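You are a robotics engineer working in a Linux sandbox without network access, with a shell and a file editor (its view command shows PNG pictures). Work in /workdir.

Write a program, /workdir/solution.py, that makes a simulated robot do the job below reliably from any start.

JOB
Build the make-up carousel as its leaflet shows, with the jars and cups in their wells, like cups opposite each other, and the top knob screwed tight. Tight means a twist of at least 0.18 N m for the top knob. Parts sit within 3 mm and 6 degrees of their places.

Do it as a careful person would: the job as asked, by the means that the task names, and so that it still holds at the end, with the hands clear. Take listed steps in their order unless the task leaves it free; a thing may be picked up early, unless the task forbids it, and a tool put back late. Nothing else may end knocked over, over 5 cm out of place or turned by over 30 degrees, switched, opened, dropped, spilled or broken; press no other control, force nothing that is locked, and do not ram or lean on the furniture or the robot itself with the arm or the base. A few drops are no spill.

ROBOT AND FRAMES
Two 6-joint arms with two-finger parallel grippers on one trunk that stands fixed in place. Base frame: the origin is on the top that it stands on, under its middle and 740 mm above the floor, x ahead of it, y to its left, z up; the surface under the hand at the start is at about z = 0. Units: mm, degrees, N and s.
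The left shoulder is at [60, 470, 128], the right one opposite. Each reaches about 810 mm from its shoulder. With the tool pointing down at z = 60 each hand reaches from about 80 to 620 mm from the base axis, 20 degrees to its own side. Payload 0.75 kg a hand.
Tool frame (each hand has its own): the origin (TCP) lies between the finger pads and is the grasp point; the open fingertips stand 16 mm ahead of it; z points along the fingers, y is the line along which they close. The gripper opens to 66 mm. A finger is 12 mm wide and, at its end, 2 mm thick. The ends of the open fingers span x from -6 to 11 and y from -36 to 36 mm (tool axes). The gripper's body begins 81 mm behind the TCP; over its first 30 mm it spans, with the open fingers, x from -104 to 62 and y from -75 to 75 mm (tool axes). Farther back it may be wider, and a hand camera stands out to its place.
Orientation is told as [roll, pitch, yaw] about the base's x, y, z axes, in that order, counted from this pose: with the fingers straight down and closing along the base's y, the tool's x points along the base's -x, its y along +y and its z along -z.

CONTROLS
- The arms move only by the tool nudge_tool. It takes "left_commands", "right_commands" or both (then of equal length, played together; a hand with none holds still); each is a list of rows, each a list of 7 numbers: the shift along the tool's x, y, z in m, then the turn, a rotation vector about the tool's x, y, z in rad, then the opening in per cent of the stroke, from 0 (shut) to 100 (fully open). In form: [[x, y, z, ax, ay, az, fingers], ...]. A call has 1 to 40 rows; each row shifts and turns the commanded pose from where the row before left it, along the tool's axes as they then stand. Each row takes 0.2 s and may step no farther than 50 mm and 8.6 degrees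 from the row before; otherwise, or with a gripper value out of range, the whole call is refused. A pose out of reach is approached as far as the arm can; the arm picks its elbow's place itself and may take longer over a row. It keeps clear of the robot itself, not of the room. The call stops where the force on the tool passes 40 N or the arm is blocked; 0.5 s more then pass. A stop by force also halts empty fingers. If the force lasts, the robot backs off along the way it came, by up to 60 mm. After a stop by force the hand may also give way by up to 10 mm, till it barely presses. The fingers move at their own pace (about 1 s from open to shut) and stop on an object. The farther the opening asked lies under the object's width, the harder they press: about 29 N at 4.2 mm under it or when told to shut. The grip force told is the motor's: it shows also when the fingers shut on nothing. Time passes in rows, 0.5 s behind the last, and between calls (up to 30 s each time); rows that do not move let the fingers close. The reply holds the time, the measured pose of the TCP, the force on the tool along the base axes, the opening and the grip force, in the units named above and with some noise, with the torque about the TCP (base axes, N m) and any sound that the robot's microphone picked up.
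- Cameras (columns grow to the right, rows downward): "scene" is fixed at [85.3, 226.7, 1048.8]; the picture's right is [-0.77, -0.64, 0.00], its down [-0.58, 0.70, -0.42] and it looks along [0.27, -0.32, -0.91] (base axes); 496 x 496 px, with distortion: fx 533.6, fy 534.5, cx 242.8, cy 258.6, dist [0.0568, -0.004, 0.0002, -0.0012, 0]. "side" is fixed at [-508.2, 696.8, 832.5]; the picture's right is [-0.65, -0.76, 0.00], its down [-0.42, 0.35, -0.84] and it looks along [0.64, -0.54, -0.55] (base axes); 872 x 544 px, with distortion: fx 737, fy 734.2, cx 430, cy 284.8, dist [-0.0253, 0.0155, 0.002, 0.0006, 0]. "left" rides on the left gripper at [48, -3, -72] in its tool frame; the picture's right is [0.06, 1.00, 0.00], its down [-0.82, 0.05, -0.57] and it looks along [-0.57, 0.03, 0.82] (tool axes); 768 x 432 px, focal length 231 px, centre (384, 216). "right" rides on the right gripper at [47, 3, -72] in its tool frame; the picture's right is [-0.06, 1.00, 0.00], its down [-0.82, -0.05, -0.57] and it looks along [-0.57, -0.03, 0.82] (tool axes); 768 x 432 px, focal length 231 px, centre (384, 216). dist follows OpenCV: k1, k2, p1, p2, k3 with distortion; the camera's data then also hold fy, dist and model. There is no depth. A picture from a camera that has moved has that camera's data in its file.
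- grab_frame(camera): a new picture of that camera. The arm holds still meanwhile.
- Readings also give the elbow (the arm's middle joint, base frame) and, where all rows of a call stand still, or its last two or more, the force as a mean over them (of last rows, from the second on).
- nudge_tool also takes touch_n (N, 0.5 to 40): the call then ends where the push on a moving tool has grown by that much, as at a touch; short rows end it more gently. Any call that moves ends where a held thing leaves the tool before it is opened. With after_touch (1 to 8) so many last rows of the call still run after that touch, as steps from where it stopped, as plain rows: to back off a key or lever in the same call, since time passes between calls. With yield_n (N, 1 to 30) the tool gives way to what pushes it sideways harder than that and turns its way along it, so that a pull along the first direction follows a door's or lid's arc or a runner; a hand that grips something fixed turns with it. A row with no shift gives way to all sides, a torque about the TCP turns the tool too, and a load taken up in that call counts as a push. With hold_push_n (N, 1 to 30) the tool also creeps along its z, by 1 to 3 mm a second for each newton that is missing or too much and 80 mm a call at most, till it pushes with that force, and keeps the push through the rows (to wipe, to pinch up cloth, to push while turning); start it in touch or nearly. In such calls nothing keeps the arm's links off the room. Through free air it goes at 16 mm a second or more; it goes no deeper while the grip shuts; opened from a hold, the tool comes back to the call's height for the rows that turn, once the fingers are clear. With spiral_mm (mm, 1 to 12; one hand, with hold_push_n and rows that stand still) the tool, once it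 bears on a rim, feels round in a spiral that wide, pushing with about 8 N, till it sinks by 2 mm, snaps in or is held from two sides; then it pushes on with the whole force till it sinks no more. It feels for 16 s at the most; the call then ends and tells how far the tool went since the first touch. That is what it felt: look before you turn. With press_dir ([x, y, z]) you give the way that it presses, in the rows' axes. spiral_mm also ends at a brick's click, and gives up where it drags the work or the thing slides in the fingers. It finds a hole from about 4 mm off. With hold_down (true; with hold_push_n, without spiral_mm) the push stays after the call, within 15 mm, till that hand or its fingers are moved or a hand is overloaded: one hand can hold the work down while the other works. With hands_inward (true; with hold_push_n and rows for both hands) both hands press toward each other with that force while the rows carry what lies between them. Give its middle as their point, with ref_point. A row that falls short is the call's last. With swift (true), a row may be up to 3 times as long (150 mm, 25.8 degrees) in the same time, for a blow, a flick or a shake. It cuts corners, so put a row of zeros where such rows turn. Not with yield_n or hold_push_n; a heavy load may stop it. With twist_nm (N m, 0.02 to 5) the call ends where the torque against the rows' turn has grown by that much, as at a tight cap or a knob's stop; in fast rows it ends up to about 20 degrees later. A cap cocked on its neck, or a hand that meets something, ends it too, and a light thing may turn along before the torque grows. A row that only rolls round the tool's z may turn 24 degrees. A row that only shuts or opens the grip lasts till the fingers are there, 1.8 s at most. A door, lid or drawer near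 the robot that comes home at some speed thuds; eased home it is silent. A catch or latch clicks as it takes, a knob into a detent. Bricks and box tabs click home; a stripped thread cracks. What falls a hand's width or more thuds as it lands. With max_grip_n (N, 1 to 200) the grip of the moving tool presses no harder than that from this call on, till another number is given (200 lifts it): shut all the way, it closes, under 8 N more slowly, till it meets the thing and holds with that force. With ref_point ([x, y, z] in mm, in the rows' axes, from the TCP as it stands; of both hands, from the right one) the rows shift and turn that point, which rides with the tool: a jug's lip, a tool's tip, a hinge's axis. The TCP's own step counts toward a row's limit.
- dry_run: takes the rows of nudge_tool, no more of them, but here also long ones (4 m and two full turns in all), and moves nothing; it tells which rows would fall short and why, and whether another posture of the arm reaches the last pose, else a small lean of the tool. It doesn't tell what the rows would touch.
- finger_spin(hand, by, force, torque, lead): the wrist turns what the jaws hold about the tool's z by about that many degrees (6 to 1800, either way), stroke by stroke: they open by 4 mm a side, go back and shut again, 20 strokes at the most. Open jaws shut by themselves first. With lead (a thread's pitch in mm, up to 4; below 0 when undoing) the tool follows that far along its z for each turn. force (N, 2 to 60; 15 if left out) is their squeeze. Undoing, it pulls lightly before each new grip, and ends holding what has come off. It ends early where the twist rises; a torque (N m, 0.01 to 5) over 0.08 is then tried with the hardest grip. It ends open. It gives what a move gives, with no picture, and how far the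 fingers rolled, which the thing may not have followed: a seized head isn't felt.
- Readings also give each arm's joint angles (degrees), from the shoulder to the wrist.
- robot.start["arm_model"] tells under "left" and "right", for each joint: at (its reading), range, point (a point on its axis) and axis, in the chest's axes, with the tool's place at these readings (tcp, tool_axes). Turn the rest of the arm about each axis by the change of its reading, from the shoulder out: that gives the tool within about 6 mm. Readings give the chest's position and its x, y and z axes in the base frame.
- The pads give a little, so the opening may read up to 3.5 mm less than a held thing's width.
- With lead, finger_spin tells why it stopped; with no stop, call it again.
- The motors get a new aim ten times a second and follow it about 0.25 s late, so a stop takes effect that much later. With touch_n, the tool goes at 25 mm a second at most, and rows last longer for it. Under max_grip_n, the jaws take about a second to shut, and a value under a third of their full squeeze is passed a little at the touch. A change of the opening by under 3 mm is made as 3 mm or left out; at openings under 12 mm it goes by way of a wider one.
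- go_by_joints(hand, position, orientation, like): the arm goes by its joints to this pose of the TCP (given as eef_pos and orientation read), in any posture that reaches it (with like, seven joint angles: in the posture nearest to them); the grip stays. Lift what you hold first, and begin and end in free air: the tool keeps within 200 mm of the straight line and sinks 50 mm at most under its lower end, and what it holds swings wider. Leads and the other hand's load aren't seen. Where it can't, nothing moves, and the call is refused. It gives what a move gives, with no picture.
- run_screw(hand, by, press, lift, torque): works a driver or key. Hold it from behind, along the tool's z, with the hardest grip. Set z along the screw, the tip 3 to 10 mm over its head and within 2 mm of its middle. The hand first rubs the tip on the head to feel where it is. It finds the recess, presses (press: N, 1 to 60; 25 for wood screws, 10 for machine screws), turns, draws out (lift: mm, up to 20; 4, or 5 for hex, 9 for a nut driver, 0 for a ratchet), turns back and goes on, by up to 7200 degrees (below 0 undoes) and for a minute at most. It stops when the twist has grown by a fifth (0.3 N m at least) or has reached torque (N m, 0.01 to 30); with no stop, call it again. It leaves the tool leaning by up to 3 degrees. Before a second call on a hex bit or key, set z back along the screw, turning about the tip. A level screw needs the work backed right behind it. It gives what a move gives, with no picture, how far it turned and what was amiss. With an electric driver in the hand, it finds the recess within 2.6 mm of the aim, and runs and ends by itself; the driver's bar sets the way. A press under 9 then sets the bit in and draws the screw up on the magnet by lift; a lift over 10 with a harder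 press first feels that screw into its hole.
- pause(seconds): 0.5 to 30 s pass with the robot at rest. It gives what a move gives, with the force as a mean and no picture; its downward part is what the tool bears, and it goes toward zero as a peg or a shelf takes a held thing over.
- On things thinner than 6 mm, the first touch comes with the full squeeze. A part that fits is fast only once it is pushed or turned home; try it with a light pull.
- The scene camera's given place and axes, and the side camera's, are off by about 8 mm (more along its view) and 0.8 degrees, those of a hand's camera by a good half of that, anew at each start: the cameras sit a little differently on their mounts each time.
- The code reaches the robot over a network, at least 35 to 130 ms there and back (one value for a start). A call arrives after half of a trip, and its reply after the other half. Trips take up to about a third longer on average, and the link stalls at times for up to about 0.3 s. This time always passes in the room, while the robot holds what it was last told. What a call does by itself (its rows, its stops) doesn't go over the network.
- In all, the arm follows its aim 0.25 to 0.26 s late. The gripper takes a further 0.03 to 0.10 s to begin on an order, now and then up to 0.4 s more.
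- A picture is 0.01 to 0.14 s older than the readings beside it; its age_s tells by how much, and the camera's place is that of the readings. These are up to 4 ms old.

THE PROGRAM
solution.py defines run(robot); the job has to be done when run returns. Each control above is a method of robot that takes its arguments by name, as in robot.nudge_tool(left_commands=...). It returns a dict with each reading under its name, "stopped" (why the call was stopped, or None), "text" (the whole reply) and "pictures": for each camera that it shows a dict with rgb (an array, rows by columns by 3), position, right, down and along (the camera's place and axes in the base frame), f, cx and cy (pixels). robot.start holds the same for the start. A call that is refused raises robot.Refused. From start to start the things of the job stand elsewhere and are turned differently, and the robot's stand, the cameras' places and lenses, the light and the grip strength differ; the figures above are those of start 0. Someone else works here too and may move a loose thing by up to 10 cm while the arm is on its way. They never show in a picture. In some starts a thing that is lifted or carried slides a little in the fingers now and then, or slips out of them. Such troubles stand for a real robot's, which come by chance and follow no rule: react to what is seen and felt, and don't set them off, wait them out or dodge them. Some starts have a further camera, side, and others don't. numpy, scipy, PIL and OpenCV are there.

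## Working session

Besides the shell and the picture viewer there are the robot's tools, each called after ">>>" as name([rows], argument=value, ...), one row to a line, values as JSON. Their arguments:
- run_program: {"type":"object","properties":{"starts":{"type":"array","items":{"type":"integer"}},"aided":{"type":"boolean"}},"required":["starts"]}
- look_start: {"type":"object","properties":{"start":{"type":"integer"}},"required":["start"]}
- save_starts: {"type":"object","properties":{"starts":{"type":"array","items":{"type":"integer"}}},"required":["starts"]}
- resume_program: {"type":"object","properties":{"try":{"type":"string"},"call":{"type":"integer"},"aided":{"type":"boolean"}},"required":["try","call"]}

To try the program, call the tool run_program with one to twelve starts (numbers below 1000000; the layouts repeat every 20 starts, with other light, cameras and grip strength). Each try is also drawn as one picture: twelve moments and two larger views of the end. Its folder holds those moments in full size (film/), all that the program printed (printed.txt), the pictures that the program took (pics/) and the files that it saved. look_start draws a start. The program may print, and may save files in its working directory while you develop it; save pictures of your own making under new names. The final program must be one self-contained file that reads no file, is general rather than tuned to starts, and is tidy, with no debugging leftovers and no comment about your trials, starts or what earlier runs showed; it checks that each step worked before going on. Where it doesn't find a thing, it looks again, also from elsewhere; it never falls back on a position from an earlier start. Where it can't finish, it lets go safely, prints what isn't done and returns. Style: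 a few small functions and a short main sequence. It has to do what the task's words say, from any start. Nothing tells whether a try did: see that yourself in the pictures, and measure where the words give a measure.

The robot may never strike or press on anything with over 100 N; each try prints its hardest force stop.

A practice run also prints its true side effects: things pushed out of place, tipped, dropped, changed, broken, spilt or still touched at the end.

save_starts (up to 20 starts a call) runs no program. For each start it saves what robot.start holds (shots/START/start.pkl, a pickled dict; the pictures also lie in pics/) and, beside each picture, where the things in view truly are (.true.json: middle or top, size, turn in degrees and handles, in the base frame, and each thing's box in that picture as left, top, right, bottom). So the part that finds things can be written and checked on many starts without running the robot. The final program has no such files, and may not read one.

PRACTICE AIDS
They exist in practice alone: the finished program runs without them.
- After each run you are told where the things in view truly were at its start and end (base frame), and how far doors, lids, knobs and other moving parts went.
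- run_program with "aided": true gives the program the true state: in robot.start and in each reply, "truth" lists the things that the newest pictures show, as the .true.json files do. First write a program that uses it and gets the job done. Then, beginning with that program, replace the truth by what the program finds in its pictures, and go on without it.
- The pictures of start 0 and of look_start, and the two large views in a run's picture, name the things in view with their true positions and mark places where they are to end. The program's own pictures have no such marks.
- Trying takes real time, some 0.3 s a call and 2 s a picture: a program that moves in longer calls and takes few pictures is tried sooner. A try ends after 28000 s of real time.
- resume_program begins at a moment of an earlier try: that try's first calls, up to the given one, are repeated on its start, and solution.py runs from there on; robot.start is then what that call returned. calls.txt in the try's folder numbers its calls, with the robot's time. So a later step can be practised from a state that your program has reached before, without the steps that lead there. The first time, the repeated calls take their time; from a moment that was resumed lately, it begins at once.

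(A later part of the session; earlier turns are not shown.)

```bash
cd /workdir/dev; wc -l src/*.py; cat src/a_geom.py src/b_arm.py
```

```text
   73 src/a_geom.py
  204 src/b_arm.py
  122 src/c_view.py
  184 src/c_wparts.py
   41 src/d_cal.py
   86 src/e_plan.py
  128 src/f_find.py
  159 src/g_bench.py
  149 src/h_handle.py
  302 src/i_job.py
 1448 total
"""Builds the make-up carousel with two arms and their hand cameras. Units: mm, degrees, N."""
import contextlib
import functools
import itertools
import warnings

import cv2
import numpy as np
from scipy.ndimage import maximum_filter, maximum_filter1d, uniform_filter
from scipy.signal import fftconvolve
from scipy.spatial import KDTree, distance_matrix
from scipy.spatial.transform import Rotation

inv, norm = np.linalg.inv, np.linalg.norm
X, Y, Z, ROLL, PITCH, YAW = np.eye(6)      # steps of a pose


class Trouble(Exception):
    """A step did not work out."""


# ---------------------------------------------------------------- poses (4 x 4 matrices)

def frame(place=(0, 0, 0), turn=(0, 0, 0), axes=None):
    """A pose at a place, turned by a rotation vector or so as to have the given axes."""
    pose = np.eye(4)
    turn = np.radians(np.array(turn, float)) if axes is None else Rotation.from_matrix(np.transpose(axes)).as_rotvec()
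    pose[:3, :3], pose[:3, 3] = cv2.Rodrigues(turn)[0], place
    return pose


def spin(angle):
    return frame(turn=(0, 0, angle))


def raised(pose, height):
    return frame((0, 0, height)) @ pose


def nudged(pose, step):
    """The pose shifted and turned about its own origin, along the base's axes."""
    return frame(pose[:3, 3] + step[:3], step[3:]) @ frame(-pose[:3, 3]) @ pose


def gap(goal, pose):
    """The step that nudges the pose onto the goal."""
    turn = Rotation.from_matrix(goal[:3, :3] @ pose[:3, :3].T).as_rotvec(degrees=True)
    return np.r_[goal[:3, 3] - pose[:3, 3], turn]


def carried(pose, points):
    return np.asarray(points, float) @ pose[:3, :3].T + pose[:3, 3]


def bearing(vector):
    return np.degrees(np.arctan2(vector[1], vector[0]))


def wrapped(angle, period=360):
    return (angle + period / 2) % period - period / 2


def tilt(pose):
    return np.degrees(np.arccos(np.clip(pose[2, 2], -1, 1)))


DOWN = frame(turn=(0, 180, 0))


def pointing(place, yaw, lean=0):
    """A tool pose: its camera looks toward the bearing yaw, and the fingers lean that way."""
    return frame(place, (0, 0, yaw)) @ frame(turn=(0, -lean, 0)) @ DOWN



# ---------------------------------------------------------------- an arm

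JOINTS = [0, 1, 3, 4, 5, 6]
STIFFNESS = np.radians([43, 265, 227, 78, 37, 10])      # N m a degree
FRICTION = np.array([.1, .15, .38, .15, .18, .16])      # degrees by which an unloaded joint trails
STRENGTH = 8        # N m; the shoulder cannot rise under more
BACKMOST = -26      # the shoulder's least angle: the elbow stays over the robot's own stand, off any wall
# What is learnt of an arm: joint offsets (6), the pose of its base (6) and that of its camera (6).
ERROR_SPREAD = np.array([1, .6, .6, 2.5, 2.5, 2.5, 4, 4, 2, .4, .4, .1, 4, 4, 8, .4, .4, .4])


class Arm:
    def __init__(self, robot, side):
        self.robot, self.side = robot, side
        start, model = robot.start, robot.start['arm_model'][side]
        chest = frame(start['chest position'], axes=start['chest axes'])
        self.zero = np.array(model['at'])[JOINTS]
        self.limits = np.array(model['range'])[JOINTS].T + [[4], [-4]]
        self.limits[1, 4] -= 9      # a wrist bent to its limit is not where it reads
        self.pivots = carried(chest, np.array(model['point'])[JOINTS])
        self.axes = np.array(model['axis'])[JOINTS] @ chest[:3, :3].T
        self.axes /= norm(self.axes, axis=1, keepdims=True)
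        self.tool = chest @ frame(model['tcp'], axes=model['tool_axes'])
        self.errors, self.bias, self.opening = np.zeros(len(ERROR_SPREAD)), np.zeros(6), 66
        self.white = np.zeros(2)        # its camera's colour cast
        self.press = 0                  # the force with which it is to bear down
        self.shunned = []               # poses at which the present step has failed
        self.read(start)
        self.hold(None)
        self.mount = inv(self.reading) @ camera_pose(start['pictures'][side])
        self.synchronise()

    def chain(self, q):
        """The tool's pose, its Jacobian (per degree) and the joints' places at these joint angles."""
        pose, axes, pivots = np.eye(4), np.zeros((6, 3)), np.zeros((6, 3))
        for j, angle in enumerate(q - self.zero):
            axes[j], pivots[j] = pose[:3, :3] @ self.axes[j], carried(pose, self.pivots[j])
            link = frame(turn=self.axes[j] * angle)
            link[:3, 3] = self.pivots[j] - link[:3, :3] @ self.pivots[j]
            pose = pose @ link
        pose = pose @ self.tool
        return pose, np.vstack([np.radians(np.cross(axes, pose[:3, 3] - pivots).T), axes.T]), pivots

    def true_pose(self, q, errors=None):
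        """Where the tool really is when the motors read q."""
        errors = self.errors if errors is None else errors
        return frame(self.pivots[0] + errors[6:9], errors[9:12]) @ frame(-self.pivots[0]) @ self.chain(q + errors[:6])[0]

    def camera(self, q, errors=None):
        errors = self.errors if errors is None else errors
        return self.true_pose(q, errors) @ self.mount @ frame(errors[12:15], errors[15:])

    def nearest(self, goal, q=None):
        """The joint angles that bring the tool nearest to the goal; its place counts before its direction."""
        if q is None:
            waist = bearing(goal[:3, 3] - self.pivots[0]) - bearing(self.pivots[4] - self.pivots[0])
            q = np.array([self.zero[0] + wrapped(waist) * self.axes[0, 2], 10, 70, 0, 90, 0])
            pose, jacobian, _ = self.chain(q)
            q[5] = gap(goal, pose)[3:] @ jacobian[3:, 5]
        weight = np.array([1, 1, 1, .4, .4, .4])
        for _ in range(15):
            error, jacobian = gap(goal, self.true_pose(q)) * weight, self.chain(q)[1] * weight[:, None]
            for _ in range(2):
                step = np.linalg.solve(jacobian.T @ jacobian + .002 * np.eye(6), jacobian.T @ error)
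                jacobian *= (q != np.where(step > 0, self.limits[1], self.limits[0]))
            if abs(step).max() < .005:
                break
            q = np.clip(q + step * min(1, 25 / abs(step).max()), *self.limits)
        return q

    def solve(self, goal, q=None):
        """The joint angles that put the tool at the goal, or None."""
        q = self.nearest(goal, q)
        return q if norm(gap(goal, self.true_pose(q))) < .3 else None

    def order(self, control, **details):
        try:
            self.read(control(**details))
        except self.robot.Refused as refusal:
            raise Trouble(f'the {self.side} arm refused: {refusal}') from None

    def read(self, reply):
        self.reply, self.width = reply, reply[self.side + '_grip_width']
        turn = Rotation.from_euler('xyz', reply[self.side + '_orientation'], degrees=True)
        self.reading = frame(reply[self.side + '_eef_pos'], turn.as_rotvec(degrees=True)) @ DOWN
        coarse = np.array(reply[self.side + '_joint angles'])[JOINTS]
        pose, jacobian, _ = self.chain(coarse)
        self.q = coarse + np.linalg.lstsq(jacobian, gap(self.reading, pose), rcond=.005)[0]

    @property
    def pose(self):
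        return self.true_pose(self.q)

    def hold(self, thing, grasp=None):
        """Notes the part in the hand, its pose in the tool's frame and where it came from.
        Stretched out under a heavy one, the shoulder is too weak to rise, so it is not asked to."""
        self.part, self.held, self.source = (thing.part, inv(self.pose) @ thing.pose, thing.pose) if thing else (None,) * 3
        self.limits[0, 1] = BACKMOST
        if thing:
            self.held[1, 3] -= carried(self.held @ grasp, PAD)[1]     # the fingers centre it
            if self.torques(self.q, self.part.weight)[1] > STRENGTH:
                self.limits[0, 1] = self.q[1]

    def torques(self, q, load):
        """What the joints bear in this posture, with this load on the tool."""
        pose, jacobian, pivots = self.chain(q)
        tcp, shoulder, elbow, wrist = pose[:3, 3], pivots[1], pivots[2], pivots[4]
        sink = np.c_[jacobian[4], -jacobian[3], np.zeros(6)] / 1000
        weights = (8, (shoulder + elbow) / 2, 1), (5.5, (elbow + wrist) / 2, 2), (6.2, .55 * wrist + .45 * tcp, 5), (load, tcp, 5)
        return sum(weight * ((at - pivots) * sink).sum(1) * (np.arange(6) <= last) for weight, at, last in weights)

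    def slack(self, q):
        """The command that holds the joints at q, and how far it may stray before they move."""
        sag = self.torques(q, (self.part.weight if self.part else 0) - self.press) / STIFFNESS
        return q - sag - self.bias, FRICTION + abs(sag) * [0, .5, 0, 0, 0, 0]

    def synchronise(self, aim=None):
        """Makes the commanded pose a known one: at the start, after a stop, and when many rows have added up."""
        self.aim = self.chain(self.slack(self.q)[0])[0] if aim is None else aim
        angles = Rotation.from_matrix((self.aim @ DOWN)[:3, :3]).as_euler('xyz', degrees=True)
        self.order(self.robot.go_by_joints, hand=self.side, position=self.aim[:3, 3].tolist(), orientation=angles.tolist(),
                   like=self.reply[self.side + '_joint angles'])

    def play(self, commands, **options):
        """Sends joint commands, one a row."""
        rows = []
        for q in commands:
            aim = self.chain(q)[0]
            step = gap(inv(self.aim) @ aim, np.eye(4))
            rows.append([*(step[:3] / 1000).tolist(), *np.radians(step[3:]).tolist(), float(min(self.opening / .66, 100))])
            self.aim = aim
        for first in range(0, len(rows), 40):
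            self.order(self.robot.nudge_tool, **{self.side + '_commands': rows[first:first + 40]}, **options)
            if self.reply['stopped']:
                reason = self.reply['stopped']
                self.synchronise()
                raise Trouble(f'the {self.side} arm was stopped: {reason}')

    def line(self, goal, pace):
        """Postures, a pace apart, that take the tool in a straight line to the goal."""
        end, origin = self.nearest(goal), self.pose[:3, 3]
        count = int(max(norm(goal[:3, 3] - origin) / pace, abs(end - self.q).max() / 8)) + 1
        postures = []
        for share in np.arange(1, count + 1) / count:
            blend = self.q + share * (end - self.q)
            way = self.true_pose(blend)
            way[:3, 3] = origin + share * (goal[:3, 3] - origin)
            postures.append(self.nearest(way, blend))
        return postures

    def follow(self, postures, dwell=3):
        """Goes through the postures, leading each joint by its friction."""
        commands = []
        for first, last in zip([self.q] + postures, postures):
            step = gap(self.chain(last)[0], self.chain(first)[0])
            count = int(max(norm(step[:3]) / 33, norm(step[3:]) / 6, abs(last - first).max() / 9)) + 1
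            for q in np.linspace(first, last, count + 1)[1:]:
                middle, band = self.slack(q)
                commands.append(middle + band * np.clip((last - first) / .1, -1, 1))
        self.play(commands + commands[-1:] * dwell + [middle])

    def move(self, goal, pace=30):
        self.follow(self.line(goal, pace))

    def arrive(self, goal):
        """Ends a free move at the goal, and learns from it how far the joints rest off their aim."""
        self.synchronise(self.aim)
        self.move(goal, 20)
        if norm(gap(goal, self.pose)[:3]) > 25:
            raise Trouble(f'the {self.side} arm does not get where it is sent')
        self.bias += .25 * np.clip(self.q - self.nearest(goal), -.4, .4)

    def settle(self, goal, within):
        """Goes to the goal, then shakes waist and wrist free of their friction till the load is right over its place."""
        self.move(goal, 6)
        point, free = self.held if self.part else frame(PAD), [0, 4]
        aim, trim = self.nearest(goal), 0
        for attempt in range(6):
            miss = (goal @ point - self.pose @ point)[:2, 3]
            if norm(miss) < within:
                break
            levers = [(self.true_pose(self.q + change) @ point - self.pose @ point)[:2, 3] for change in np.eye(6)[free]]
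            step = np.linalg.solve(np.transpose(levers), miss)
            trim += .35 * step * (attempt > 0)
            aim[free] = self.q[free] + step + trim
            middle, band = self.slack(aim)
            swing = np.zeros(6)
            swing[free] = band[free] * np.sign(step)
            self.play([middle + swing * size for size in (4, -3.2, 2.5, -2, 1.6, -1.3, 1, 0)])

    def grip(self, opening, force=200):
        """Sets the fingers to an opening in mm, pressing no harder than the force."""
        self.opening = opening
        self.play([self.slack(self.q)[0]] * 7, max_grip_n=force)

    def grips(self, width=None):
        """Whether the fingers are shut on a thing of that width, or on the held one."""
        width = width or self.part.span(inv(self.held))
        return max(width - 4, 1.2) < self.width < width + 2.5

    def look(self):
        return View(self, self.robot.grab_frame(camera=self.side)['pictures'][self.side])
```

```bash
cd /workdir/dev; cat src/c_view.py src/c_wparts.py src/d_cal.py
```

```text
# ---------------------------------------------------------------- pictures and outlines

TINT = 2    # marks those points of an outline where the part's tint ends, whatever the brightness does
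# A finger's hull: tool x, distance out from its pad, tool z.
FINGER = np.array([(9, 0, 16), (-2, 0, 16), (9, 3, 16), (18, 12, -32), (26, 10, -50), (27, 50, -50), (-14, 0, -90), (-14, 50, -90)])


def camera_pose(picture):
    return frame(picture['position'], axes=[picture[axis] for axis in ('right', 'down', 'along')])


class View:
    """A picture of a hand's camera, with that camera's true pose."""

    def __init__(self, arm, picture):
        self.arm, self.q, self.width, self.held = arm, arm.q, arm.width, arm.part
        self.rgb = picture['rgb'].astype(np.float32)
        self.focal, self.middle = picture['f'], np.array([picture['cx'], picture['cy']]) - .5
        self.place()

    def place(self):
        self.pose, tool = self.arm.camera(self.q), self.arm.true_pose(self.q)
        self.free = np.pad(np.ones(np.array(self.rgb.shape[:2]) - 8, np.uint8), 4)
        for side in (1, -1):
            self.cover(carried(tool, (FINGER + [0, self.width / 2, 0]) * [1, side, 1]))

    def cover(self, points):
        """Leaves out the part of the picture that these points span."""
        hull = cv2.convexHull(self.project(points).astype(np.int32))
        cv2.fillConvexPoly(self.free, hull, 0)
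        cv2.polylines(self.free, [hull], True, 0, 8)

    def project(self, points):
        local = carried(inv(self.pose), points)
        return np.clip(local[..., :2] / np.maximum(local[..., 2:], 1) * self.focal + self.middle, -9e3, 9e3)

    def sample(self, pixels, image=None, method=cv2.INTER_CUBIC):
        grid = pixels.reshape(len(pixels), -1, 2).astype(np.float32)
        values = cv2.remap(self.rgb if image is None else image, grid, None, method)
        return values.reshape(*pixels.shape[:-1], -1)

    def shows(self, pixels):
        return self.sample(pixels, self.free, cv2.INTER_NEAREST)[..., 0] > 0

    def edges(self, part, pose, reach):
        """For each point of the part's outline: how it moves with the pose, how far off an edge is, and how strong."""
        outline = part.outline(carried(inv(pose), self.pose[:3, 3]))
        if part is not self.held and tilt(pose) < 20:
            outline = outline[outline[:, 2] >= part.sunk]
        points = carried(pose, outline[:, :3])
        pixels = self.project(points)
        along = self.project(carried(pose, outline[:, :3] + .2 * outline[:, 3:6])) - pixels
        along /= norm(along, axis=1, keepdims=True) + 1e-9
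        across = along[:, ::-1] * [-1, 1]
        steps = np.arange(-reach - 1, reach + 1.1, .5)
        line = pixels[:, None] + steps[:, None] * across[:, None]
        colours = sum(self.sample(line + k * along[:, None]) for k in (-1, 0, 1)) / 3
        kind = outline[:, 6:7]
        unlike = 200 * norm(self.tint(colours) - part.tint, axis=2, keepdims=True).clip(0, .35)
        colours = np.where(kind[..., None] == TINT, unlike, colours)
        change, steps = colours[:, 2:] - colours[:, :-2], steps[2:-2]
        slope = np.where(abs(kind) == 1, np.maximum(change.mean(2) * kind, 0), np.sqrt((change ** 2).mean(2)))
        before, here, after = slope[:, :-2], slope[:, 1:-1], slope[:, 2:]
        peaks = here * (here >= before) * (here > after) * np.exp(-.5 * (steps / reach) ** 2)
        best = np.arange(len(outline)), peaks.argmax(1)
        shift = steps[best[1]] + .25 * (before - after)[best] / np.minimum((before - 2 * here + after)[best], -1e-6)
        strength = here[best] * (peaks[best] > 0) / (colours.mean((1, 2)) + 30)
        local = carried(inv(self.pose), points)
        depth = np.maximum(local[:, 2:], 1)
        pull = np.c_[across, -(across * local[:, :2] / depth).sum(1)] * self.focal / depth @ self.pose[:3, :3].T
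        jacobian = np.c_[pull, np.radians(np.cross(points - pose[:3, 3], pull))]
        return jacobian, shift, np.where(self.shows(pixels), strength, np.nan)

    def shows_reversed(self, thing):
        """Whether the thing's ends are the other way round than thought; an opening is darker than its rim."""
        height, *radii = thing.part.mouth
        eye = carried(inv(thing.pose), self.pose[:3, 3])
        end = thing.part.height * (eye[2] > thing.part.height / 2)
        inside, rim = np.log(self.sample(self.project(carried(thing.pose, [arc(r, end, 0)[:, :3] for r in radii]))).clip(0) + 5)
        return abs(eye[2] - end) > .4 * norm(eye[:2]) and (np.median(rim - inside) > .17) != (end == height)

    def tint(self, colours):
        """Log red and log blue over green."""
        shade = np.log(colours.clip(0) + 5)
        return shade[..., ::2] - shade[..., 1:2] - self.arm.white

    def tints(self, points):
        pixels = self.project(points)
        return self.tint(self.sample(pixels)[self.shows(pixels)])


class Fit:
    """Moves a part's outline, by about the spread at most, onto the edges in the views.
    seen is the share of it that is in view, support the share of that which lies on edges,
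    and evidence weighs the points that do against those that do not."""

    def __init__(self, views, part, guess, spread, reaches=(8, 5, 3, 2, 1.5), start=np.zeros(6)):
        self.view, self.part, self.pose = views[0], part, nudged(guess, start)
        prior = np.diag(1 / np.array(spread, float) ** 2)
        for reach in reaches:
            jacobian, shift, strength = map(np.concatenate, zip(*(view.edges(part, self.pose, reach) for view in views)))
            step, strayed, clear = np.zeros(6), gap(self.pose, guess), strength > .03
            for scale in np.maximum([reach, reach / 2, reach / 4, reach / 5], .35):
                weight = clear / (1 + ((shift - jacobian @ step) / scale) ** 2) / max(1, reach / 2) ** 2
                self.information = jacobian.T @ (jacobian * weight[:, None])
                step = np.linalg.solve(self.information + prior, jacobian.T @ (weight * shift) - prior @ strayed)
            self.pose = nudged(self.pose, step)
        seen = np.isfinite(strength)
        self.seen, self.support = seen.mean(), (clear & (abs(shift - jacobian @ step) < .8)).sum() / max(seen.sum(), 1)
        self.evidence = (self.support - .5) * seen.sum()


def likeliest(fits, guess):
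    return max(fits, key=lambda fit: fit.support - .01 * norm(gap(fit.pose, guess)[:3]))


def best_fit(views, part, guess, spread, ways=(3 * X, 3 * Y)):
    """The best of the fits that start at the guess and to both sides of it."""
    starts = [np.zeros(6), *ways, *np.negative(ways)]
    return likeliest([Fit(views, part, guess, spread, (6, 4, 3, 2, 1.5), start) for start in starts], guess)


# ---------------------------------------------------------------- the parts (origin: middle of the underside)

WHITE, GREY, BROWN, BRASS = (0, 0), (0, .06), (.27, -.24), (.15, -.35)
PINK, TEAL, PURPLE = (.35, .12), (-.53, .03), (.23, .44)
LEANS = (0, -12, 12, -24, 24)
PAD = np.array([3, 0, 9])       # the point between the fingertips that meets a part's axis
CORNER = np.array([9, 0, 16])   # the fingertips' corner on the camera's side


def arc(radius, height, sign, centre=(0, 0), count=40, middle=0, half=np.pi):
    """Outline rows: point, tangent and contrast (1: brighter outside, -1: brighter inside, 0: either)."""
    angle = middle + half * ((np.arange(count) + .5) / count * 2 - 1)
    cos, sin, one = np.cos(angle), np.sin(angle), np.ones(count)
    return np.c_[centre[0] + radius * cos, centre[1] + radius * sin, height * one, -sin, cos, 0 * one, sign * one]


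def segment(first, last, count, kind=0):
    first, last = np.array(first, float), np.array(last, float)
    share = (np.arange(count)[:, None] + .5) / count
    return np.c_[first + share * (last - first), np.tile((last - first) / norm(last - first), (count, 1)), np.full(count, kind)]


class Part:
    """A round part. It is taken across its width, at the height grip, with the fingers at one of the leans."""
    spins = turns = range(0, 360, 20)       # the turns that make no difference to the hand, and to the part's seat

    def __init__(self, name, count, tint, radius, height, grip, bands=(), circles=(), leans=LEANS, squeeze=200, weight=.2,
                 sunk=0, underside=None, mouth=None):
        self.name, self.count, self.tint, self.underside = name, count, tint, underside or tint
        self.radius, self.height, self.width, self.grip = radius, height, 2 * radius, grip
        self.bands, self.circles = bands, list(circles)     # heights of the edges round its side; edges on its top
        self.sunk = sunk                                    # how much of it a well or a slot hides
        self.mouth = mouth                                  # of an opening in one end: height, a radius in it and one on its rim
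        self.leans, self.squeeze, self.weight = leans, squeeze, weight

    def grasps(self, leans):
        """Poses of the tool in the part's frame."""
        heights = [self.grip + min(abs(lean), 24) / 12 if abs(lean) <= 90 else self.height - self.grip for lean in leans]
        return [pointing((0, 0, height), 0, lean) @ frame(-PAD) for height, lean in zip(heights, leans)]

    def span(self, grasp):
        return self.width

    def outline(self, eye):
        """The edges that show from the eye, a point in the part's own frame."""
        toward = np.arctan2(eye[1], eye[0])
        half = np.arccos(min(1, self.radius / norm(eye[:2])))
        low, high = self.bands[0], self.bands[-1]
        edges = self.circles * int(eye[2] > self.height)
        for height in self.bands:
            if height == high < eye[2] or height == low > eye[2]:
                edges.append(arc(self.radius, height, 0, count=48))
            elif half > .5:
                edges.append(arc(self.radius, height, 0, count=16, middle=toward, half=half))
        if half > .5:
            for x, y in arc(self.radius, 0, 0, count=2, middle=toward, half=2 * half)[:, :2]:
                edges.append(segment((x, y, low), (x, y, high), int((high - low) / 3)))
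        return np.vstack(edges or [arc(self.radius, high, 0)])

    def surface(self):
        return np.vstack([arc(self.radius, z, 0, count=16)[:, :3] for z in np.linspace(0, self.height, 4)])

    def patch(self, pose):
        """Points that show its colour from any side, and that tint."""
        height, tint = (self.height - 3, self.tint) if tilt(pose) < 135 else (3, self.underside)
        return carried(pose, arc(.65 * self.radius, height, 0, count=12)[:, :3]), tint

    def resting(self, turn, yaw=0):
        """Its pose when it is tipped by that turn and rests on the origin."""
        pose = spin(yaw) @ frame(turn=turn) @ frame((0, 0, -self.height / 2))
        return raised(pose, -carried(pose, self.surface())[:, 2].min())

    def stances(self, fallen):
        """Poses in which it may rest on the origin: upright; if fallen, also askew, on its side or upside down."""
        askew = [self.resting((0, 18, 0), yaw) for yaw in range(0, 360, 90)]
        lying = [self.resting((0, 90, 0), yaw) for yaw in range(0, 360, 15) if self.height > self.radius]
        return [np.eye(4)] + (askew + lying + [self.resting((0, 180, 0))] * (self.height > 20)) * fallen


class Disc(Part):
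    """A wide, white part with a stem in its middle, by which it is taken."""

    def __init__(self, name, radius, height, stem, grip, circles, weight):
        super().__init__(name, 1, WHITE, radius, height, grip, circles=circles, leans=[0], weight=weight)
        self.width = 2 * stem
        if len(circles) > 1:
            self.turns = range(0, 360, 90)

    def outline(self, eye):
        sides = arc(self.width / 2, 0, 0, count=2, middle=np.arctan2(eye[1], eye[0]))[:, :2]
        post = [segment((x, y, 26), (x, y, 140), 24) for x, y in sides if self.height > 140]
        return np.vstack(self.circles + post)

    def patch(self, pose):
        return carried(pose, arc(.65 * self.radius, 6, 0, count=12)[:, :3]), self.tint

    def stances(self, fallen):
        tips = [(0, 0, 0)] + [(8, 0, 0), (-8, 0, 0), (0, 8, 0), (0, -8, 0)] * fallen
        return [self.resting(tip, yaw) for tip in tips for yaw in range(0, 90 if len(self.circles) > 1 else 1, 10)]

    def surface(self):
        stem = [arc(self.width / 2, z, 0, count=6)[:, :3] for z in np.linspace(self.height, 20, self.height // 8)]
        return np.vstack(stem + [arc(self.radius, z, 0, count=48)[:, :3] for z in (0, self.circles[0][0, 2])])


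class Divider(Part):
    """A plate. It is taken by its faces; lying flat, by its long edges with a corner of the fingertips."""
    spins = turns = (0, 180)

    def __init__(self):
        super().__init__('divider', 4, PINK, 35.7, 40, 31, leans=(-10, 0, 10, 20), sunk=14)
        self.width = 4

    def grasps(self, leans):
        faces = [frame((10, 0, self.grip), (0, lean, 0)) @ pointing((0, 0, 0), yaw) @ frame(-PAD) for yaw in (0, 180) for lean in leans]
        edges = [spin(yaw) @ pointing((x, 0, -1), 0, lean) @ frame(-CORNER)
                 for yaw in (0, 180) for x, lean in ((-16, 35), (-16, 45), (0, 45))]
        return faces + [inv(self.resting((90, 0, 0))) @ grasp for grasp in edges if max(leans) > 90]

    def span(self, grasp):
        return self.height if abs(grasp[2, 1]) > .7 else self.width

    def outline(self, eye):
        centre, half = np.array([0, 0, self.height / 2]), np.array([self.radius, self.width / 2, self.height / 2])
        near, facing = half * np.where(eye < centre, -1, 1), abs(eye - centre) > half + (6.3, 13, 6)
        edges = []
        for along, count in enumerate((20, 3 if facing[1] else 10, 15)):
            for signs in itertools.product((1, -1), repeat=2):
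                faces = (np.insert(signs, along, 0) > 0) & facing
                if faces.any():
                    ends = [centre + near * np.insert(signs, along, end) for end in (1, -1)]
                    edges.append(segment(*ends, count, TINT * (along == 1 and faces.sum() == 1)))
        return np.vstack(edges or [segment(centre + near, centre - near, 10)])

    def patch(self, pose):
        return carried(pose, segment((-30, 0, 22), (30, 0, 22), 12)[:, :3]), self.tint

    def stances(self, fallen):
        yaws = range(0, 180, 10)
        if not fallen:
            return [raised(spin(yaw), 3) for yaw in yaws]
        return [self.resting(turn, yaw) for turn in [(0, 90, 0)] + [(roll, 0, 0) for roll in range(-60, 91, 30)] for yaw in yaws]

    def surface(self):
        return np.array(list(itertools.product(np.linspace(-1, 1, 9) * self.radius, (-2, 2), (0, 20, 40))))


def tier(name, radius, height, rim, hub, pitch, well, well_top):
    circles = [arc(radius, rim, -1, count=160), arc(radius - 3.2, rim, 1, count=100),
               arc(hub, height, -1, count=36), arc(4.5, height, 1, count=24)]
    for centre in arc(pitch, 0, 0, count=4)[:, :2]:
        circles += [arc(well, well_top, 1, centre, 32), arc(well + 3, well_top, -1, centre, 32)]
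    return Disc(name, radius, height, hub, height - 6, circles, radius / 70)


FOOT = Disc('foot', 70, 166, 4, 120, [arc(70, 11.3, -1, count=160)], 6)
LARGE = tier('large tier', 90, 62, 18.1, 13, 56, 17.1, 9.4)
SMALL = tier('small tier', 68, 42, 11.1, 11, 43, 17.4, 10.3)
RING = Part('bearing ring', 1, GREY, 24, 10, 8.5, (0, 10), [arc(5.3, 10, 0, count=16)])
SLEEVE = Part('spacer sleeve', 1, PINK, 12.5, 16, 10, (0, 16), [arc(4.5, 14.5, 0, count=16)])
COLLAR = Part('collar', 1, BRASS, 12, 9, 8.5, (0, 9), [arc(4.5, 8, 0, count=16)])
KNOB = Part('top knob', 1, BRASS, 15, 24.3, 15, (7, 20.8), [arc(12, 24.3, 0)], leans=[0], mouth=(0, 3.5, 6))
JAR = Part('powder jar', 4, GREY, 16.4, 29, 22, (2, 20, 28.8), squeeze=20, sunk=7, underside=BROWN)
TALL = Part('tall cup', 2, TEAL, 17, 38, 26, (1.5, 38), [arc(15, 38, 0)], squeeze=15, sunk=7, mouth=(38, 12.5, 16))
LOW = Part('low cup', 2, PURPLE, 17, 26, 19, (1.5, 26), [arc(15, 26, 0)], squeeze=15, sunk=7, mouth=(26, 12.5, 16))
DIVIDER = Divider()
PARTS = (LARGE, SMALL, FOOT, DIVIDER, RING, TALL, LOW, JAR, KNOB, SLEEVE, COLLAR)
COUNT = sum(part.count for part in PARTS)


class Thing:
    def __init__(self, part, pose):
        self.part, self.pose = part, pose

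    def surface(self):
        return carried(self.pose, self.part.surface())

    def middle(self):
        return carried(self.pose, (0, 0, self.part.height / 2))


def lacks(things, part):
    return sum(thing.part is part for thing in things) < part.count

# ---------------------------------------------------------------- learning the arms' errors

MAT = 8     # height of the mat that the parts lie on


def upright(pose, height):
    return frame((*pose[:2, 3], height), (0, 0, bearing(pose[:, 0])))


def calibrate(arms, sightings):
    """Fits the arms' errors to sightings (fits) of tiers that stand still on the mat.
    Gives the tiers' poses and the typical miss."""
    things = {fit.part: upright(fit.pose, MAT) for fit in sightings}
    size, unsteadiness = len(ERROR_SPREAD), np.diag([.2] * 3 + [.07] * 3) ** 2
    seen = [inv(fit.view.pose) @ fit.pose @ spin(90 * round(bearing((inv(fit.pose) @ things[fit.part])[:, 0]) / 90))
            for fit in sightings]
    prior = np.r_[np.tile(1 / ERROR_SPREAD ** 2, len(arms)), np.full(3 * len(things), 1e-4)]
    for sweep in range(6):
        normal = np.diag(prior)
        gradient = prior * np.r_[np.ravel([arm.errors for arm in arms]), np.zeros(3 * len(things))]
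        for fit, relative in zip(sightings, seen):
            arm, thing = fit.view.arm, len(arms) * size + 3 * list(things).index(fit.part)
            miss, *varied = (gap(arm.camera(fit.view.q, arm.errors + change) @ relative, things[fit.part])
                             for change in .01 * np.eye(size + 1, size, -1))
            jacobian = np.zeros((6, len(prior)))
            jacobian[:, arms.index(arm) * size:][:, :size] = (varied - miss).T / .01
            jacobian[[0, 1, 5], [thing, thing + 1, thing + 2]] = -1
            weight = fit.information @ inv(np.eye(6) + unsteadiness @ fit.information)
            weight /= 1 + (sweep > 1) * (miss @ weight @ miss) / 16
            normal, gradient = normal + jacobian.T @ weight @ jacobian, gradient + jacobian.T @ weight @ miss
        step = -np.linalg.solve(normal, gradient)
        for arm, change in zip(arms, step[:len(arms) * size].reshape(-1, size)):
            arm.errors = arm.errors + change
        for part, (east, north, turn) in zip(list(things), step[len(arms) * size:].reshape(-1, 3)):
            things[part] = nudged(things[part], np.array([east, north, 0, 0, 0, turn]))
    for fit, relative in zip(sightings, seen):
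        fit.view.place()
        fit.pose = fit.view.pose @ relative
    return things, np.percentile([norm((fit.pose - things[fit.part])[:3, 3]) for fit in sightings], 70)
```

```bash
cd /workdir/dev; cat src/e_plan.py src/f_find.py src/g_bench.py
```

```text
# ---------------------------------------------------------------- keeping clear of things

# Boxes round the hand, as x, y and z ranges; the fingers' y counts from their pads.
FINGER_BOXES = np.array([[(-8 + end / 4, 14 - end / 4), (0, np.interp(end, [-50, -20, 0, 16], [25, 17, 9, 2])), (end, start)]
                         for start, end in itertools.pairwise([16, 10, 4, -2, -9, -17, -27, -45, -81])])
BODY_BOXES = np.array([[(-37, 30), (-77, 77), (-110, -81)], [(25, 63), (-12, 12), (-95, -72)],
                       [(-116, -37), (-23, 23), (-142, -95)], [(-40, 40), (-40, 40), (-225, -110)]], float)
CRUISE = 45     # the small parts that lie about are no higher


def clearance(tool, opening, obstacles):
    """How far the hand keeps from the obstacles' points; the table counts for all but the fingertips."""
    fingers = FINGER_BOXES + np.array([0, opening / 2, 0])[:, None]
    boxes = np.concatenate([fingers, fingers * [[1], [-1], [1]], BODY_BOXES])
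    middle, half = boxes.mean(2), abs(np.diff(boxes)[..., 0]) / 2
    lowest = (carried(tool, middle)[:, 2] - half @ abs(tool[2, :3]))[middle[:, 2] < 0]
    local = carried(inv(tool), obstacles)
    local = local[(abs(local - [-25, 0, -105]) < [120, 107, 150]).all(1)]
    distance = (abs(local[:, None] - middle) - half).max(2)
    return min(distance.min(initial=30), lowest.min() - MAT + 4)


def headroom(arm, tool, obstacles):
    """How far the hand and what it holds keep from the obstacles and from the table."""
    room = min(tool[2, 3] - 16 - CRUISE, clearance(tool, arm.width if arm.part else 66, obstacles))
    if arm.part:
        pose = tool @ arm.held
        x, y, z = carried(inv(pose), obstacles).T
        distance = np.max([np.hypot(x, y) - arm.part.radius, -z, z - arm.part.height], 0)
        room = min(room, distance.min(), carried(pose, arm.part.surface())[:, 2].min() - CRUISE)
    return room


def safe_height(arm, q, obstacles):
    """The height to which the tool has to rise from this posture to travel freely."""
    pose, rooms = arm.true_pose(q), []
    while not rooms or rooms[-1] < 20 and pose[2, 3] + 10 * len(rooms) < 330:
        q = arm.nearest(raised(pose, 10 * len(rooms)), q)
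        rooms.append(headroom(arm, arm.true_pose(q), obstacles))
    return pose[2, 3] + 10 * np.argmax(np.array(rooms) > max(rooms) - 4)


def travel(arm, goal, obstacles):
    """Takes the tool to the goal: up, over whatever is in the way, and down."""
    postures = [arm.q] + arm.line(raised(goal, 10), 28)
    poses = [arm.true_pose(q) for q in postures]
    heights = maximum_filter1d([safe_height(arm, q, obstacles) for q in postures], 3)
    heights = np.minimum(np.maximum.accumulate(heights), np.maximum.accumulate(heights[::-1])[::-1])
    lifts = heights - [pose[2, 3] for pose in poses]
    way = [(0, lift) for lift in np.arange(25, lifts[0], 25)] + list(enumerate(lifts))
    arm.follow([arm.nearest(raised(poses[i], lift), postures[i]) for i, lift in way], dwell=0)
    arm.arrive(goal)


def ease(arm, tools, opening, obstacles):
    """A score for working the tool through these poses; 0 is ideal."""
    if tilt(tools[0] @ DOWN) > 62 or abs(tools[0][2, 1]) > .72:
        return -np.inf
    postures, room = [None], 12
    for tool in tools:
        room = min(room, clearance(tool, opening, obstacles))
        postures.append(arm.solve(tool, postures[-1]) if room > 1 else None)
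        if postures[-1] is None:
            return -np.inf
    q = np.array(postures[1:])
    forearm = np.linspace(*arm.chain(q[0])[2][[2, 4]], 8)
    if distance_matrix(forearm, obstacles).min() < 60:
        return -np.inf
    strain = np.maximum(0, [q[:, 4].max() - 108, 30 - q[:, 4].min(), (48 - q[:, 2].min()) * .7, (q[:, 2].max() - 140) * 4,
                            abs(q[:, 3]).max() - 40, abs(q[:, 5]).max() - 150])
    failures = sum(norm(step[:3]) < 50 and norm(step[3:]) < 20 for step in (gap(tools[0], pose) for pose in arm.shunned))
    return 40 / 12 - 40 / room - strain.sum() / 2 - abs(q[0, 5]) / 200 - 30 * abs(tools[0][2, 1]) - 8 * failures


def best(options):
    """Of options that begin with their score, the best; None if none is possible."""
    return max((option for option in options if option and option[0] > -np.inf), key=lambda option: option[0], default=None)


def block(low, high, step=12):
    """Points on the top and the sides of a box."""
    axes = [np.linspace(a, b, int((b - a) / step) + 2) for a, b in zip(low, high)]
    points = np.array(list(itertools.product(*axes)))
    return points[np.isclose(points, low)[:, :2].any(1) | np.isclose(points, high).any(1)]


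# ---------------------------------------------------------------- finding the parts

CELL = 3
MAT_SIZE = np.array([279, 837])
SURE = .6       # the share of an outline that has to lie on edges
TABLE = np.stack(np.meshgrid(np.arange(0., 570, CELL), np.arange(-600., 600, CELL), indexing='ij'), -1)


def plan_view(views, height):
    """The table as from straight above, at this height: in each cell the median log colour that the views show."""
    points, layers = np.dstack([TABLE, height + 0 * TABLE[..., 0]]), []
    for view in views:
        pixels, rays = view.project(points), view.pose[:3, 3] - points
        shown = view.shows(pixels) & (rays[..., 2] > .55 * norm(rays, axis=2))
        shade = np.log(view.sample(pixels, method=cv2.INTER_LINEAR) + 5) - np.insert(view.arm.white, 1, 0)
        layers.append(np.where(shown[..., None], shade, np.nan).astype(np.float32))
    with warnings.catch_warnings(action='ignore'):
        return np.nanmedian(layers, 0)


def edge_field(plan):
    """The plan's edges as complex numbers of twice their angle, near 1 in size where an edge is clear."""
    down, across = np.gradient(plan, axis=(0, 1))
    field = np.nan_to_num(((across - 1j * down) ** 2).mean(2))
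    return field / (abs(field) + .002)


def from_above(part, stance):
    """The points and directions of the part's outline, as from high above."""
    outline = part.outline(carried(inv(stance), (1, 0, 900)))
    outline = np.c_[carried(stance, outline[:, :3]), outline[:, 3:6] @ stance[:3, :3].T]
    return outline[abs(outline[:, 5]) < .7]


def matches(field, outline, least):
    """The places on the table where the outline fits the edges, each after its score."""
    cells = np.round(outline[:, :2] / CELL).astype(int)
    size = abs(cells).max()
    kernel = np.zeros((2 * size + 1, 2 * size + 1), complex)
    np.add.at(kernel, tuple((size - cells).T), np.exp(-2j * np.arctan2(outline[:, 4], outline[:, 3])))
    score = fftconvolve(field, kernel / len(cells), 'same').real
    return [(score[i, j], TABLE[i, j]) for i, j in np.argwhere((score == maximum_filter(score, 7)) & (score > least))]


def sight_tier(view, part):
    """Searches one picture, whose camera need not be known well, for a tier. Gives its fit or None."""
    field, fits = edge_field(cv2.GaussianBlur(plan_view([view], 20), (5, 5), 1.2)), []
    rim = np.vstack([arc(part.radius * size, 0, 0, count=90) for size in (.96, 1, 1.04)])
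    for _, place in sorted(matches(field, rim, .25), key=lambda match: -match[0])[:3]:
        spread = [15, 15, 15, 3, 3, 8]
        rough = [Fit([view], part, frame((*place, MAT), (0, 0, turn)), spread, (8, 6, 4, 3)) for turn in range(0, 90, 15)]
        fits.append(Fit([view], part, max(rough, key=lambda fit: fit.support).pose, spread, (4, 3, 2, 1.5)))
    return max((fit for fit in fits if fit.support > .6 and fit.seen > .6), key=lambda fit: fit.support, default=None)


def find_mat(views):
    """The mat's corners with the lowest and the highest x and y."""
    plan = plan_view(views, MAT)
    bluish = np.nan_to_num(np.sign(plan[..., 2] - plan[..., 0] + .1))
    share = uniform_filter(bluish, MAT_SIZE // CELL, mode='constant')
    middle = TABLE[np.unravel_index(share.argmax(), share.shape)]
    return middle - MAT_SIZE / 2, middle + MAT_SIZE / 2


def floor_at(mat, places):
    return MAT * ((places > mat[0]) & (places < mat[1])).all(-1)


def examine(views, part, guess):
    """Fits the part in those views of one arm that show that place best. Gives the fit, or None if it is not there."""
    patch, tint = part.patch(guess)
    views = sorted((view for view in views if view.shows(view.project(patch)).mean() > .8),
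                   key=lambda view: norm(view.pose[:3, 3] - patch[0]))
    views = [view for view in views if view.arm is views[0].arm][:4]
    if not views or norm(np.median(np.vstack([view.tints(patch) for view in views]), 0) - tint) > .22:
        return None
    spread = [4, 4, 4] + ([1, 1, 5] if tilt(guess) % 180 < 1 and not isinstance(part, Disc) else [8, 8, 8])
    if Fit(views, part, guess, spread, (5, 3, 1.5)).support < SURE / 2:
        return None
    fit = best_fit(views, part, guess, spread)
    for _ in range(2 * int(3 < tilt(fit.pose) < 177)):
        fit = best_fit(views, part, fit.pose, spread, (6 * ROLL, 6 * PITCH))
    singles = [Fit([view], part, fit.pose, [1] * 6, (2, 1.5)) for view in views]
    fit.support, fit.evidence = np.mean([single.support for single in singles]), sum(single.evidence for single in singles)
    return fit if fit.support > SURE else None


def guesses(plan_at, mat, part, fallen):
    """Poses in which the part's outline and tint suit the plans, the best first. If fallen, it may lie on other things."""
    @functools.cache
    def field_at(height):
        plan = plan_at(height)
        tints = plan[..., ::2] - plan[..., 1:2]
        return edge_field(plan) * maximum_filter(np.minimum(*(norm(tints - tint, axis=2) for tint in (part.tint, part.underside))) < .25, 5)

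    poses = []
    for stance, lift in itertools.product(part.stances(fallen), range(0, 165 if fallen else 1, 12)):
        outline = from_above(part, stance)
        field = field_at(lift + 6 * round(np.median(outline[:, 2]) / 6))
        poses += [(score, frame((*place, floor_at(mat, place) + lift)) @ stance) for score, place in matches(field, outline, .25)]
    return [pose for _, pose in sorted(poses, key=lambda entry: -entry[0])]


def locate(views, mat, fixtures, found):
    """Adds to the things found those parts that they lack: first the ones that stand on the table, then the fallen ones."""
    found, barred = list(found), KDTree(fixtures[:, :2])
    plan_at = functools.cache(lambda height: plan_view(views, floor_at(mat, TABLE) + height))

    def possible(pose):
        """Whether the place is vacant, and something is there to rest on."""
        point = Thing(part, pose).middle()
        near = [thing for thing in found if norm((thing.middle() - point)[:2]) < thing.part.radius + part.radius]
        pile = max([MAT] + [thing.middle()[2] + thing.part.height / 2 for thing in near])
        discs = [thing for thing in near if isinstance(thing.part, Disc)]
        return (point[2] - part.height / 2 < pile + 30 and barred.query(point[:2])[0] > 10 and
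                all(norm(thing.middle() - point) > 20 for thing in near if thing not in discs) and
                all(norm((disc.pose - pose)[:3, 3]) > (9 if fallen else disc.part.radius) for disc in discs))

    for fallen, part in itertools.product((False, True), PARTS):
        poses = itertools.islice(filter(possible, guesses(plan_at, mat, part, fallen) if lacks(found, part) else []), 900 if fallen else 300)
        for fit in sorted(filter(None, (examine(views, part, pose) for pose in poses)), key=lambda fit: -fit.evidence):
            if lacks(found, part) and possible(fit.pose) and fit.evidence > 40 * fallen:
                floor = part.stances(False)[0][2, 3]
                floor += MAT * (fit.pose[2, 3] - floor > MAT / 2)
                found.append(Thing(part, fit.pose if fallen or tilt(fit.pose) > 3 else upright(fit.pose, floor)))
    return found


# ---------------------------------------------------------------- the bench

SIDES = {'left': 1, 'right': -1}
HIGH = 215      # at this height the fingers pass over the whole carousel
ROBOT = np.vstack([arc(55 if z < 60 else 35, z, 0, (min(0, 130 - z) / 3, 0), 24) for z in range(10, 500, 20)] +
                  [arc(110 if z < 20 else 90, z, 0, (60, y), 48) for z in range(10, 170, 16) for y in (470, -470)])[:, :3]


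def fixtures(mat):
    """Points to keep off: the robot's own feet, the leaflet behind the mat and the box to its left."""
    (_, right), (back, left) = mat
    leaflet = [(back + 2 + z / 2, y, z) for z in range(0, 290, 15) for y in np.arange(right + 130, left - 130, 15)]
    return np.vstack([ROBOT, leaflet, block((200, left + 22, 0), (550, left + 200, 90))])


class Bench:
    """The arms, and what they know of the table: its mat and fixtures, the loose parts and those built in."""

    def __init__(self, robot):
        self.arms = [Arm(robot, side) for side in SIDES]
        self.mat, self.fixtures, self.loose, self.built = None, ROBOT, [], []
        self.site = None        # where the foot is to stand
        self.failures = 0       # of the present step

    @property
    def base(self):
        """The uppermost disc of the build."""
        return [thing for thing in self.built if isinstance(thing.part, Disc)][-1]

    def obstacles(self, but=None):
        return np.vstack([self.fixtures] + [thing.surface() for thing in self.loose + self.built if thing is not but])

    def shift(self, pose, things):
        """Notes that the base, and these things with it, have gone to this pose."""
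        change = pose @ inv(self.base.pose)
        for thing in things:
            thing.pose = change @ thing.pose

    def upper(self):
        """The base and what stands on it."""
        return self.built[self.built.index(self.base):]

    def sight_base(self, view):
        """Measures the build's place anew; tells whether the view shows enough of the base, and shows it there."""
        base, *load = self.upper()
        for thing in load:
            view.cover(thing.surface())
        fit = best_fit([view], base.part, base.pose, [4, 4, .6, .3, .3, 5], (5 * X, 5 * Y, 8 * YAW))
        view.place()
        if fit.support > .38 and fit.seen > .15:
            self.shift(upright(fit.pose, base.pose[2, 3]), self.built)
            return True
        return False

    def seek_base(self, views):
        """Measures the build's place anew when it may have been pushed or turned."""
        base = self.base
        field = edge_field(plan_view(views, base.pose[2, 3] + 12))
        steps = [np.r_[place - base.pose[:2, 3], 0, 0, 0, turn] for _, place in matches(field, arc(base.part.radius, 0, 0, count=90), .25)
                 for turn in range(-40, 41, 10)]
        fits = [fit for step in steps if norm(step[:2]) < 120 and (fit := examine(views, base.part, nudged(base.pose, step)))]
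        if fits:
            self.shift(upright(max(fits, key=lambda fit: fit.support).pose, base.pose[2, 3]), self.built)

    def park(self, arm):
        home = pointing((310, 380 * SIDES[arm.side], HIGH + 20), 0)
        if norm(gap(home, arm.pose)) > 25:
            travel(arm, home, self.obstacles())

    def reach(self, arm, tool):
        """Takes the tool to this pose, with the other arm out of the way."""
        self.park(self.arms[arm is self.arms[0]])
        travel(arm, tool, self.obstacles())

    def spots(self, part, room, but=None):
        """Places where the part stands level with this much room round its middle, and how much they have."""
        low, high = self.mat
        places = TABLE[::3, ::3].reshape(-1, 2)
        places = places[(places > [120, low[1]]).all(1) & (places < high).all(1)]
        space = KDTree(self.obstacles(but)[:, :2]).query(places)[0]
        level = abs(np.maximum(low - places, places - high).max(1)) > part.radius + 8
        places, space = places[level & (space > room)], space[level & (space > room)]
        return np.c_[places, floor_at(self.mat, places)], space


def tour(bench, arm, tools):
    """Pictures from these poses, high over the table."""
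    arm.opening = 66
    bench.reach(arm, tools[0])
    views = [arm.look()]
    for tool in tools[1:]:
        arm.move(tool)
        views.append(arm.look())
    return views


def lookouts(arm, yaw):
    places = (175, 310), (150, 110), (135, -10), (280, 110), (410, 110), (410, 340), (280, 340)
    return [pointing((x, y * SIDES[arm.side], HIGH), yaw) for x, y in places]


def all_round(arm, point):
    """Tool poses, all unlike, from which the camera sees the point."""
    tools = []
    for yaw, lean, roll, height in ((-135, 0, 10, 0), (-80, 20, -15, 0), (-25, -10, 15, 30), (25, 25, -15, 0),
                                    (80, 0, 15, 30), (135, 12, -10, 0)):
        tool = pointing((0, 0, HIGH + height), bearing(point - arm.pivots[0]) + yaw, lean) @ frame(turn=(roll, 0, 0))
        camera = tool @ arm.mount
        ray = camera[:3, :3] @ [0, -.45, 1]
        tool[:2, 3] = (point - camera[:3, 3] - ray * (point[2] - camera[2, 3]) / ray[2])[:2]
        tools.append(tool)
    return tools


def tiers_in(views):
    return [fit for view in views for part in (LARGE, SMALL) if (fit := sight_tier(view, part))]


def learn(bench, views):
    """Learns from the tiers how arms and cameras really sit, then where the mat, the leaflet and the box are."""
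    sightings = tiers_in(views)
    for arm in bench.arms:
        seen = [fit.pose[:3, 3] for fit in sightings if fit.view.arm is arm]
        if not seen:
            raise Trouble(f'the {arm.side} camera finds no tier')
        around = tour(bench, arm, all_round(arm, min(seen, key=lambda place: norm(place - arm.pivots[0]))))
        sightings += tiers_in(around)
        views += around
    tiers, _ = calibrate(bench.arms, sightings)
    for view in views:
        view.place()
    fits = [best_fit([view], part, pose, [8, 8, 2, .7, .7, 2], (6 * X, 6 * Y, 12 * Y)) for view in views for part, pose in tiers.items()]
    sightings = [fit for fit in fits if fit.support > .6 and fit.seen > .45]
    if any(sum(fit.view.arm is arm for fit in sightings) < 4 for arm in bench.arms) or calibrate(bench.arms, sightings)[1] > 1.5:
        raise Trouble('the pictures of the tiers do not agree')
    for arm in bench.arms:
        arm.white += np.median(np.vstack([fit.view.tints(fit.part.patch(fit.pose)[0])
                                          for fit in sightings if fit.view.arm is arm]), 0)
    for view in views:
        view.place()
    bench.mat = find_mat(views)
    bench.fixtures = fixtures(bench.mat)


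def survey(bench, yaws):
    """Finds where all parts are; while some are missing, it looks again with the cameras turned."""
    found = bench.built
    for yaw in yaws:
        views = [view for arm in bench.arms for view in tour(bench, arm, lookouts(arm, yaw))]
        if bench.mat is None:
            learn(bench, views)
        if bench.built:
            bench.seek_base(views)
        found = locate(views, bench.mat, bench.fixtures, found)
        bench.loose = found[len(bench.built):]
        if len(found) == COUNT:
            break
```

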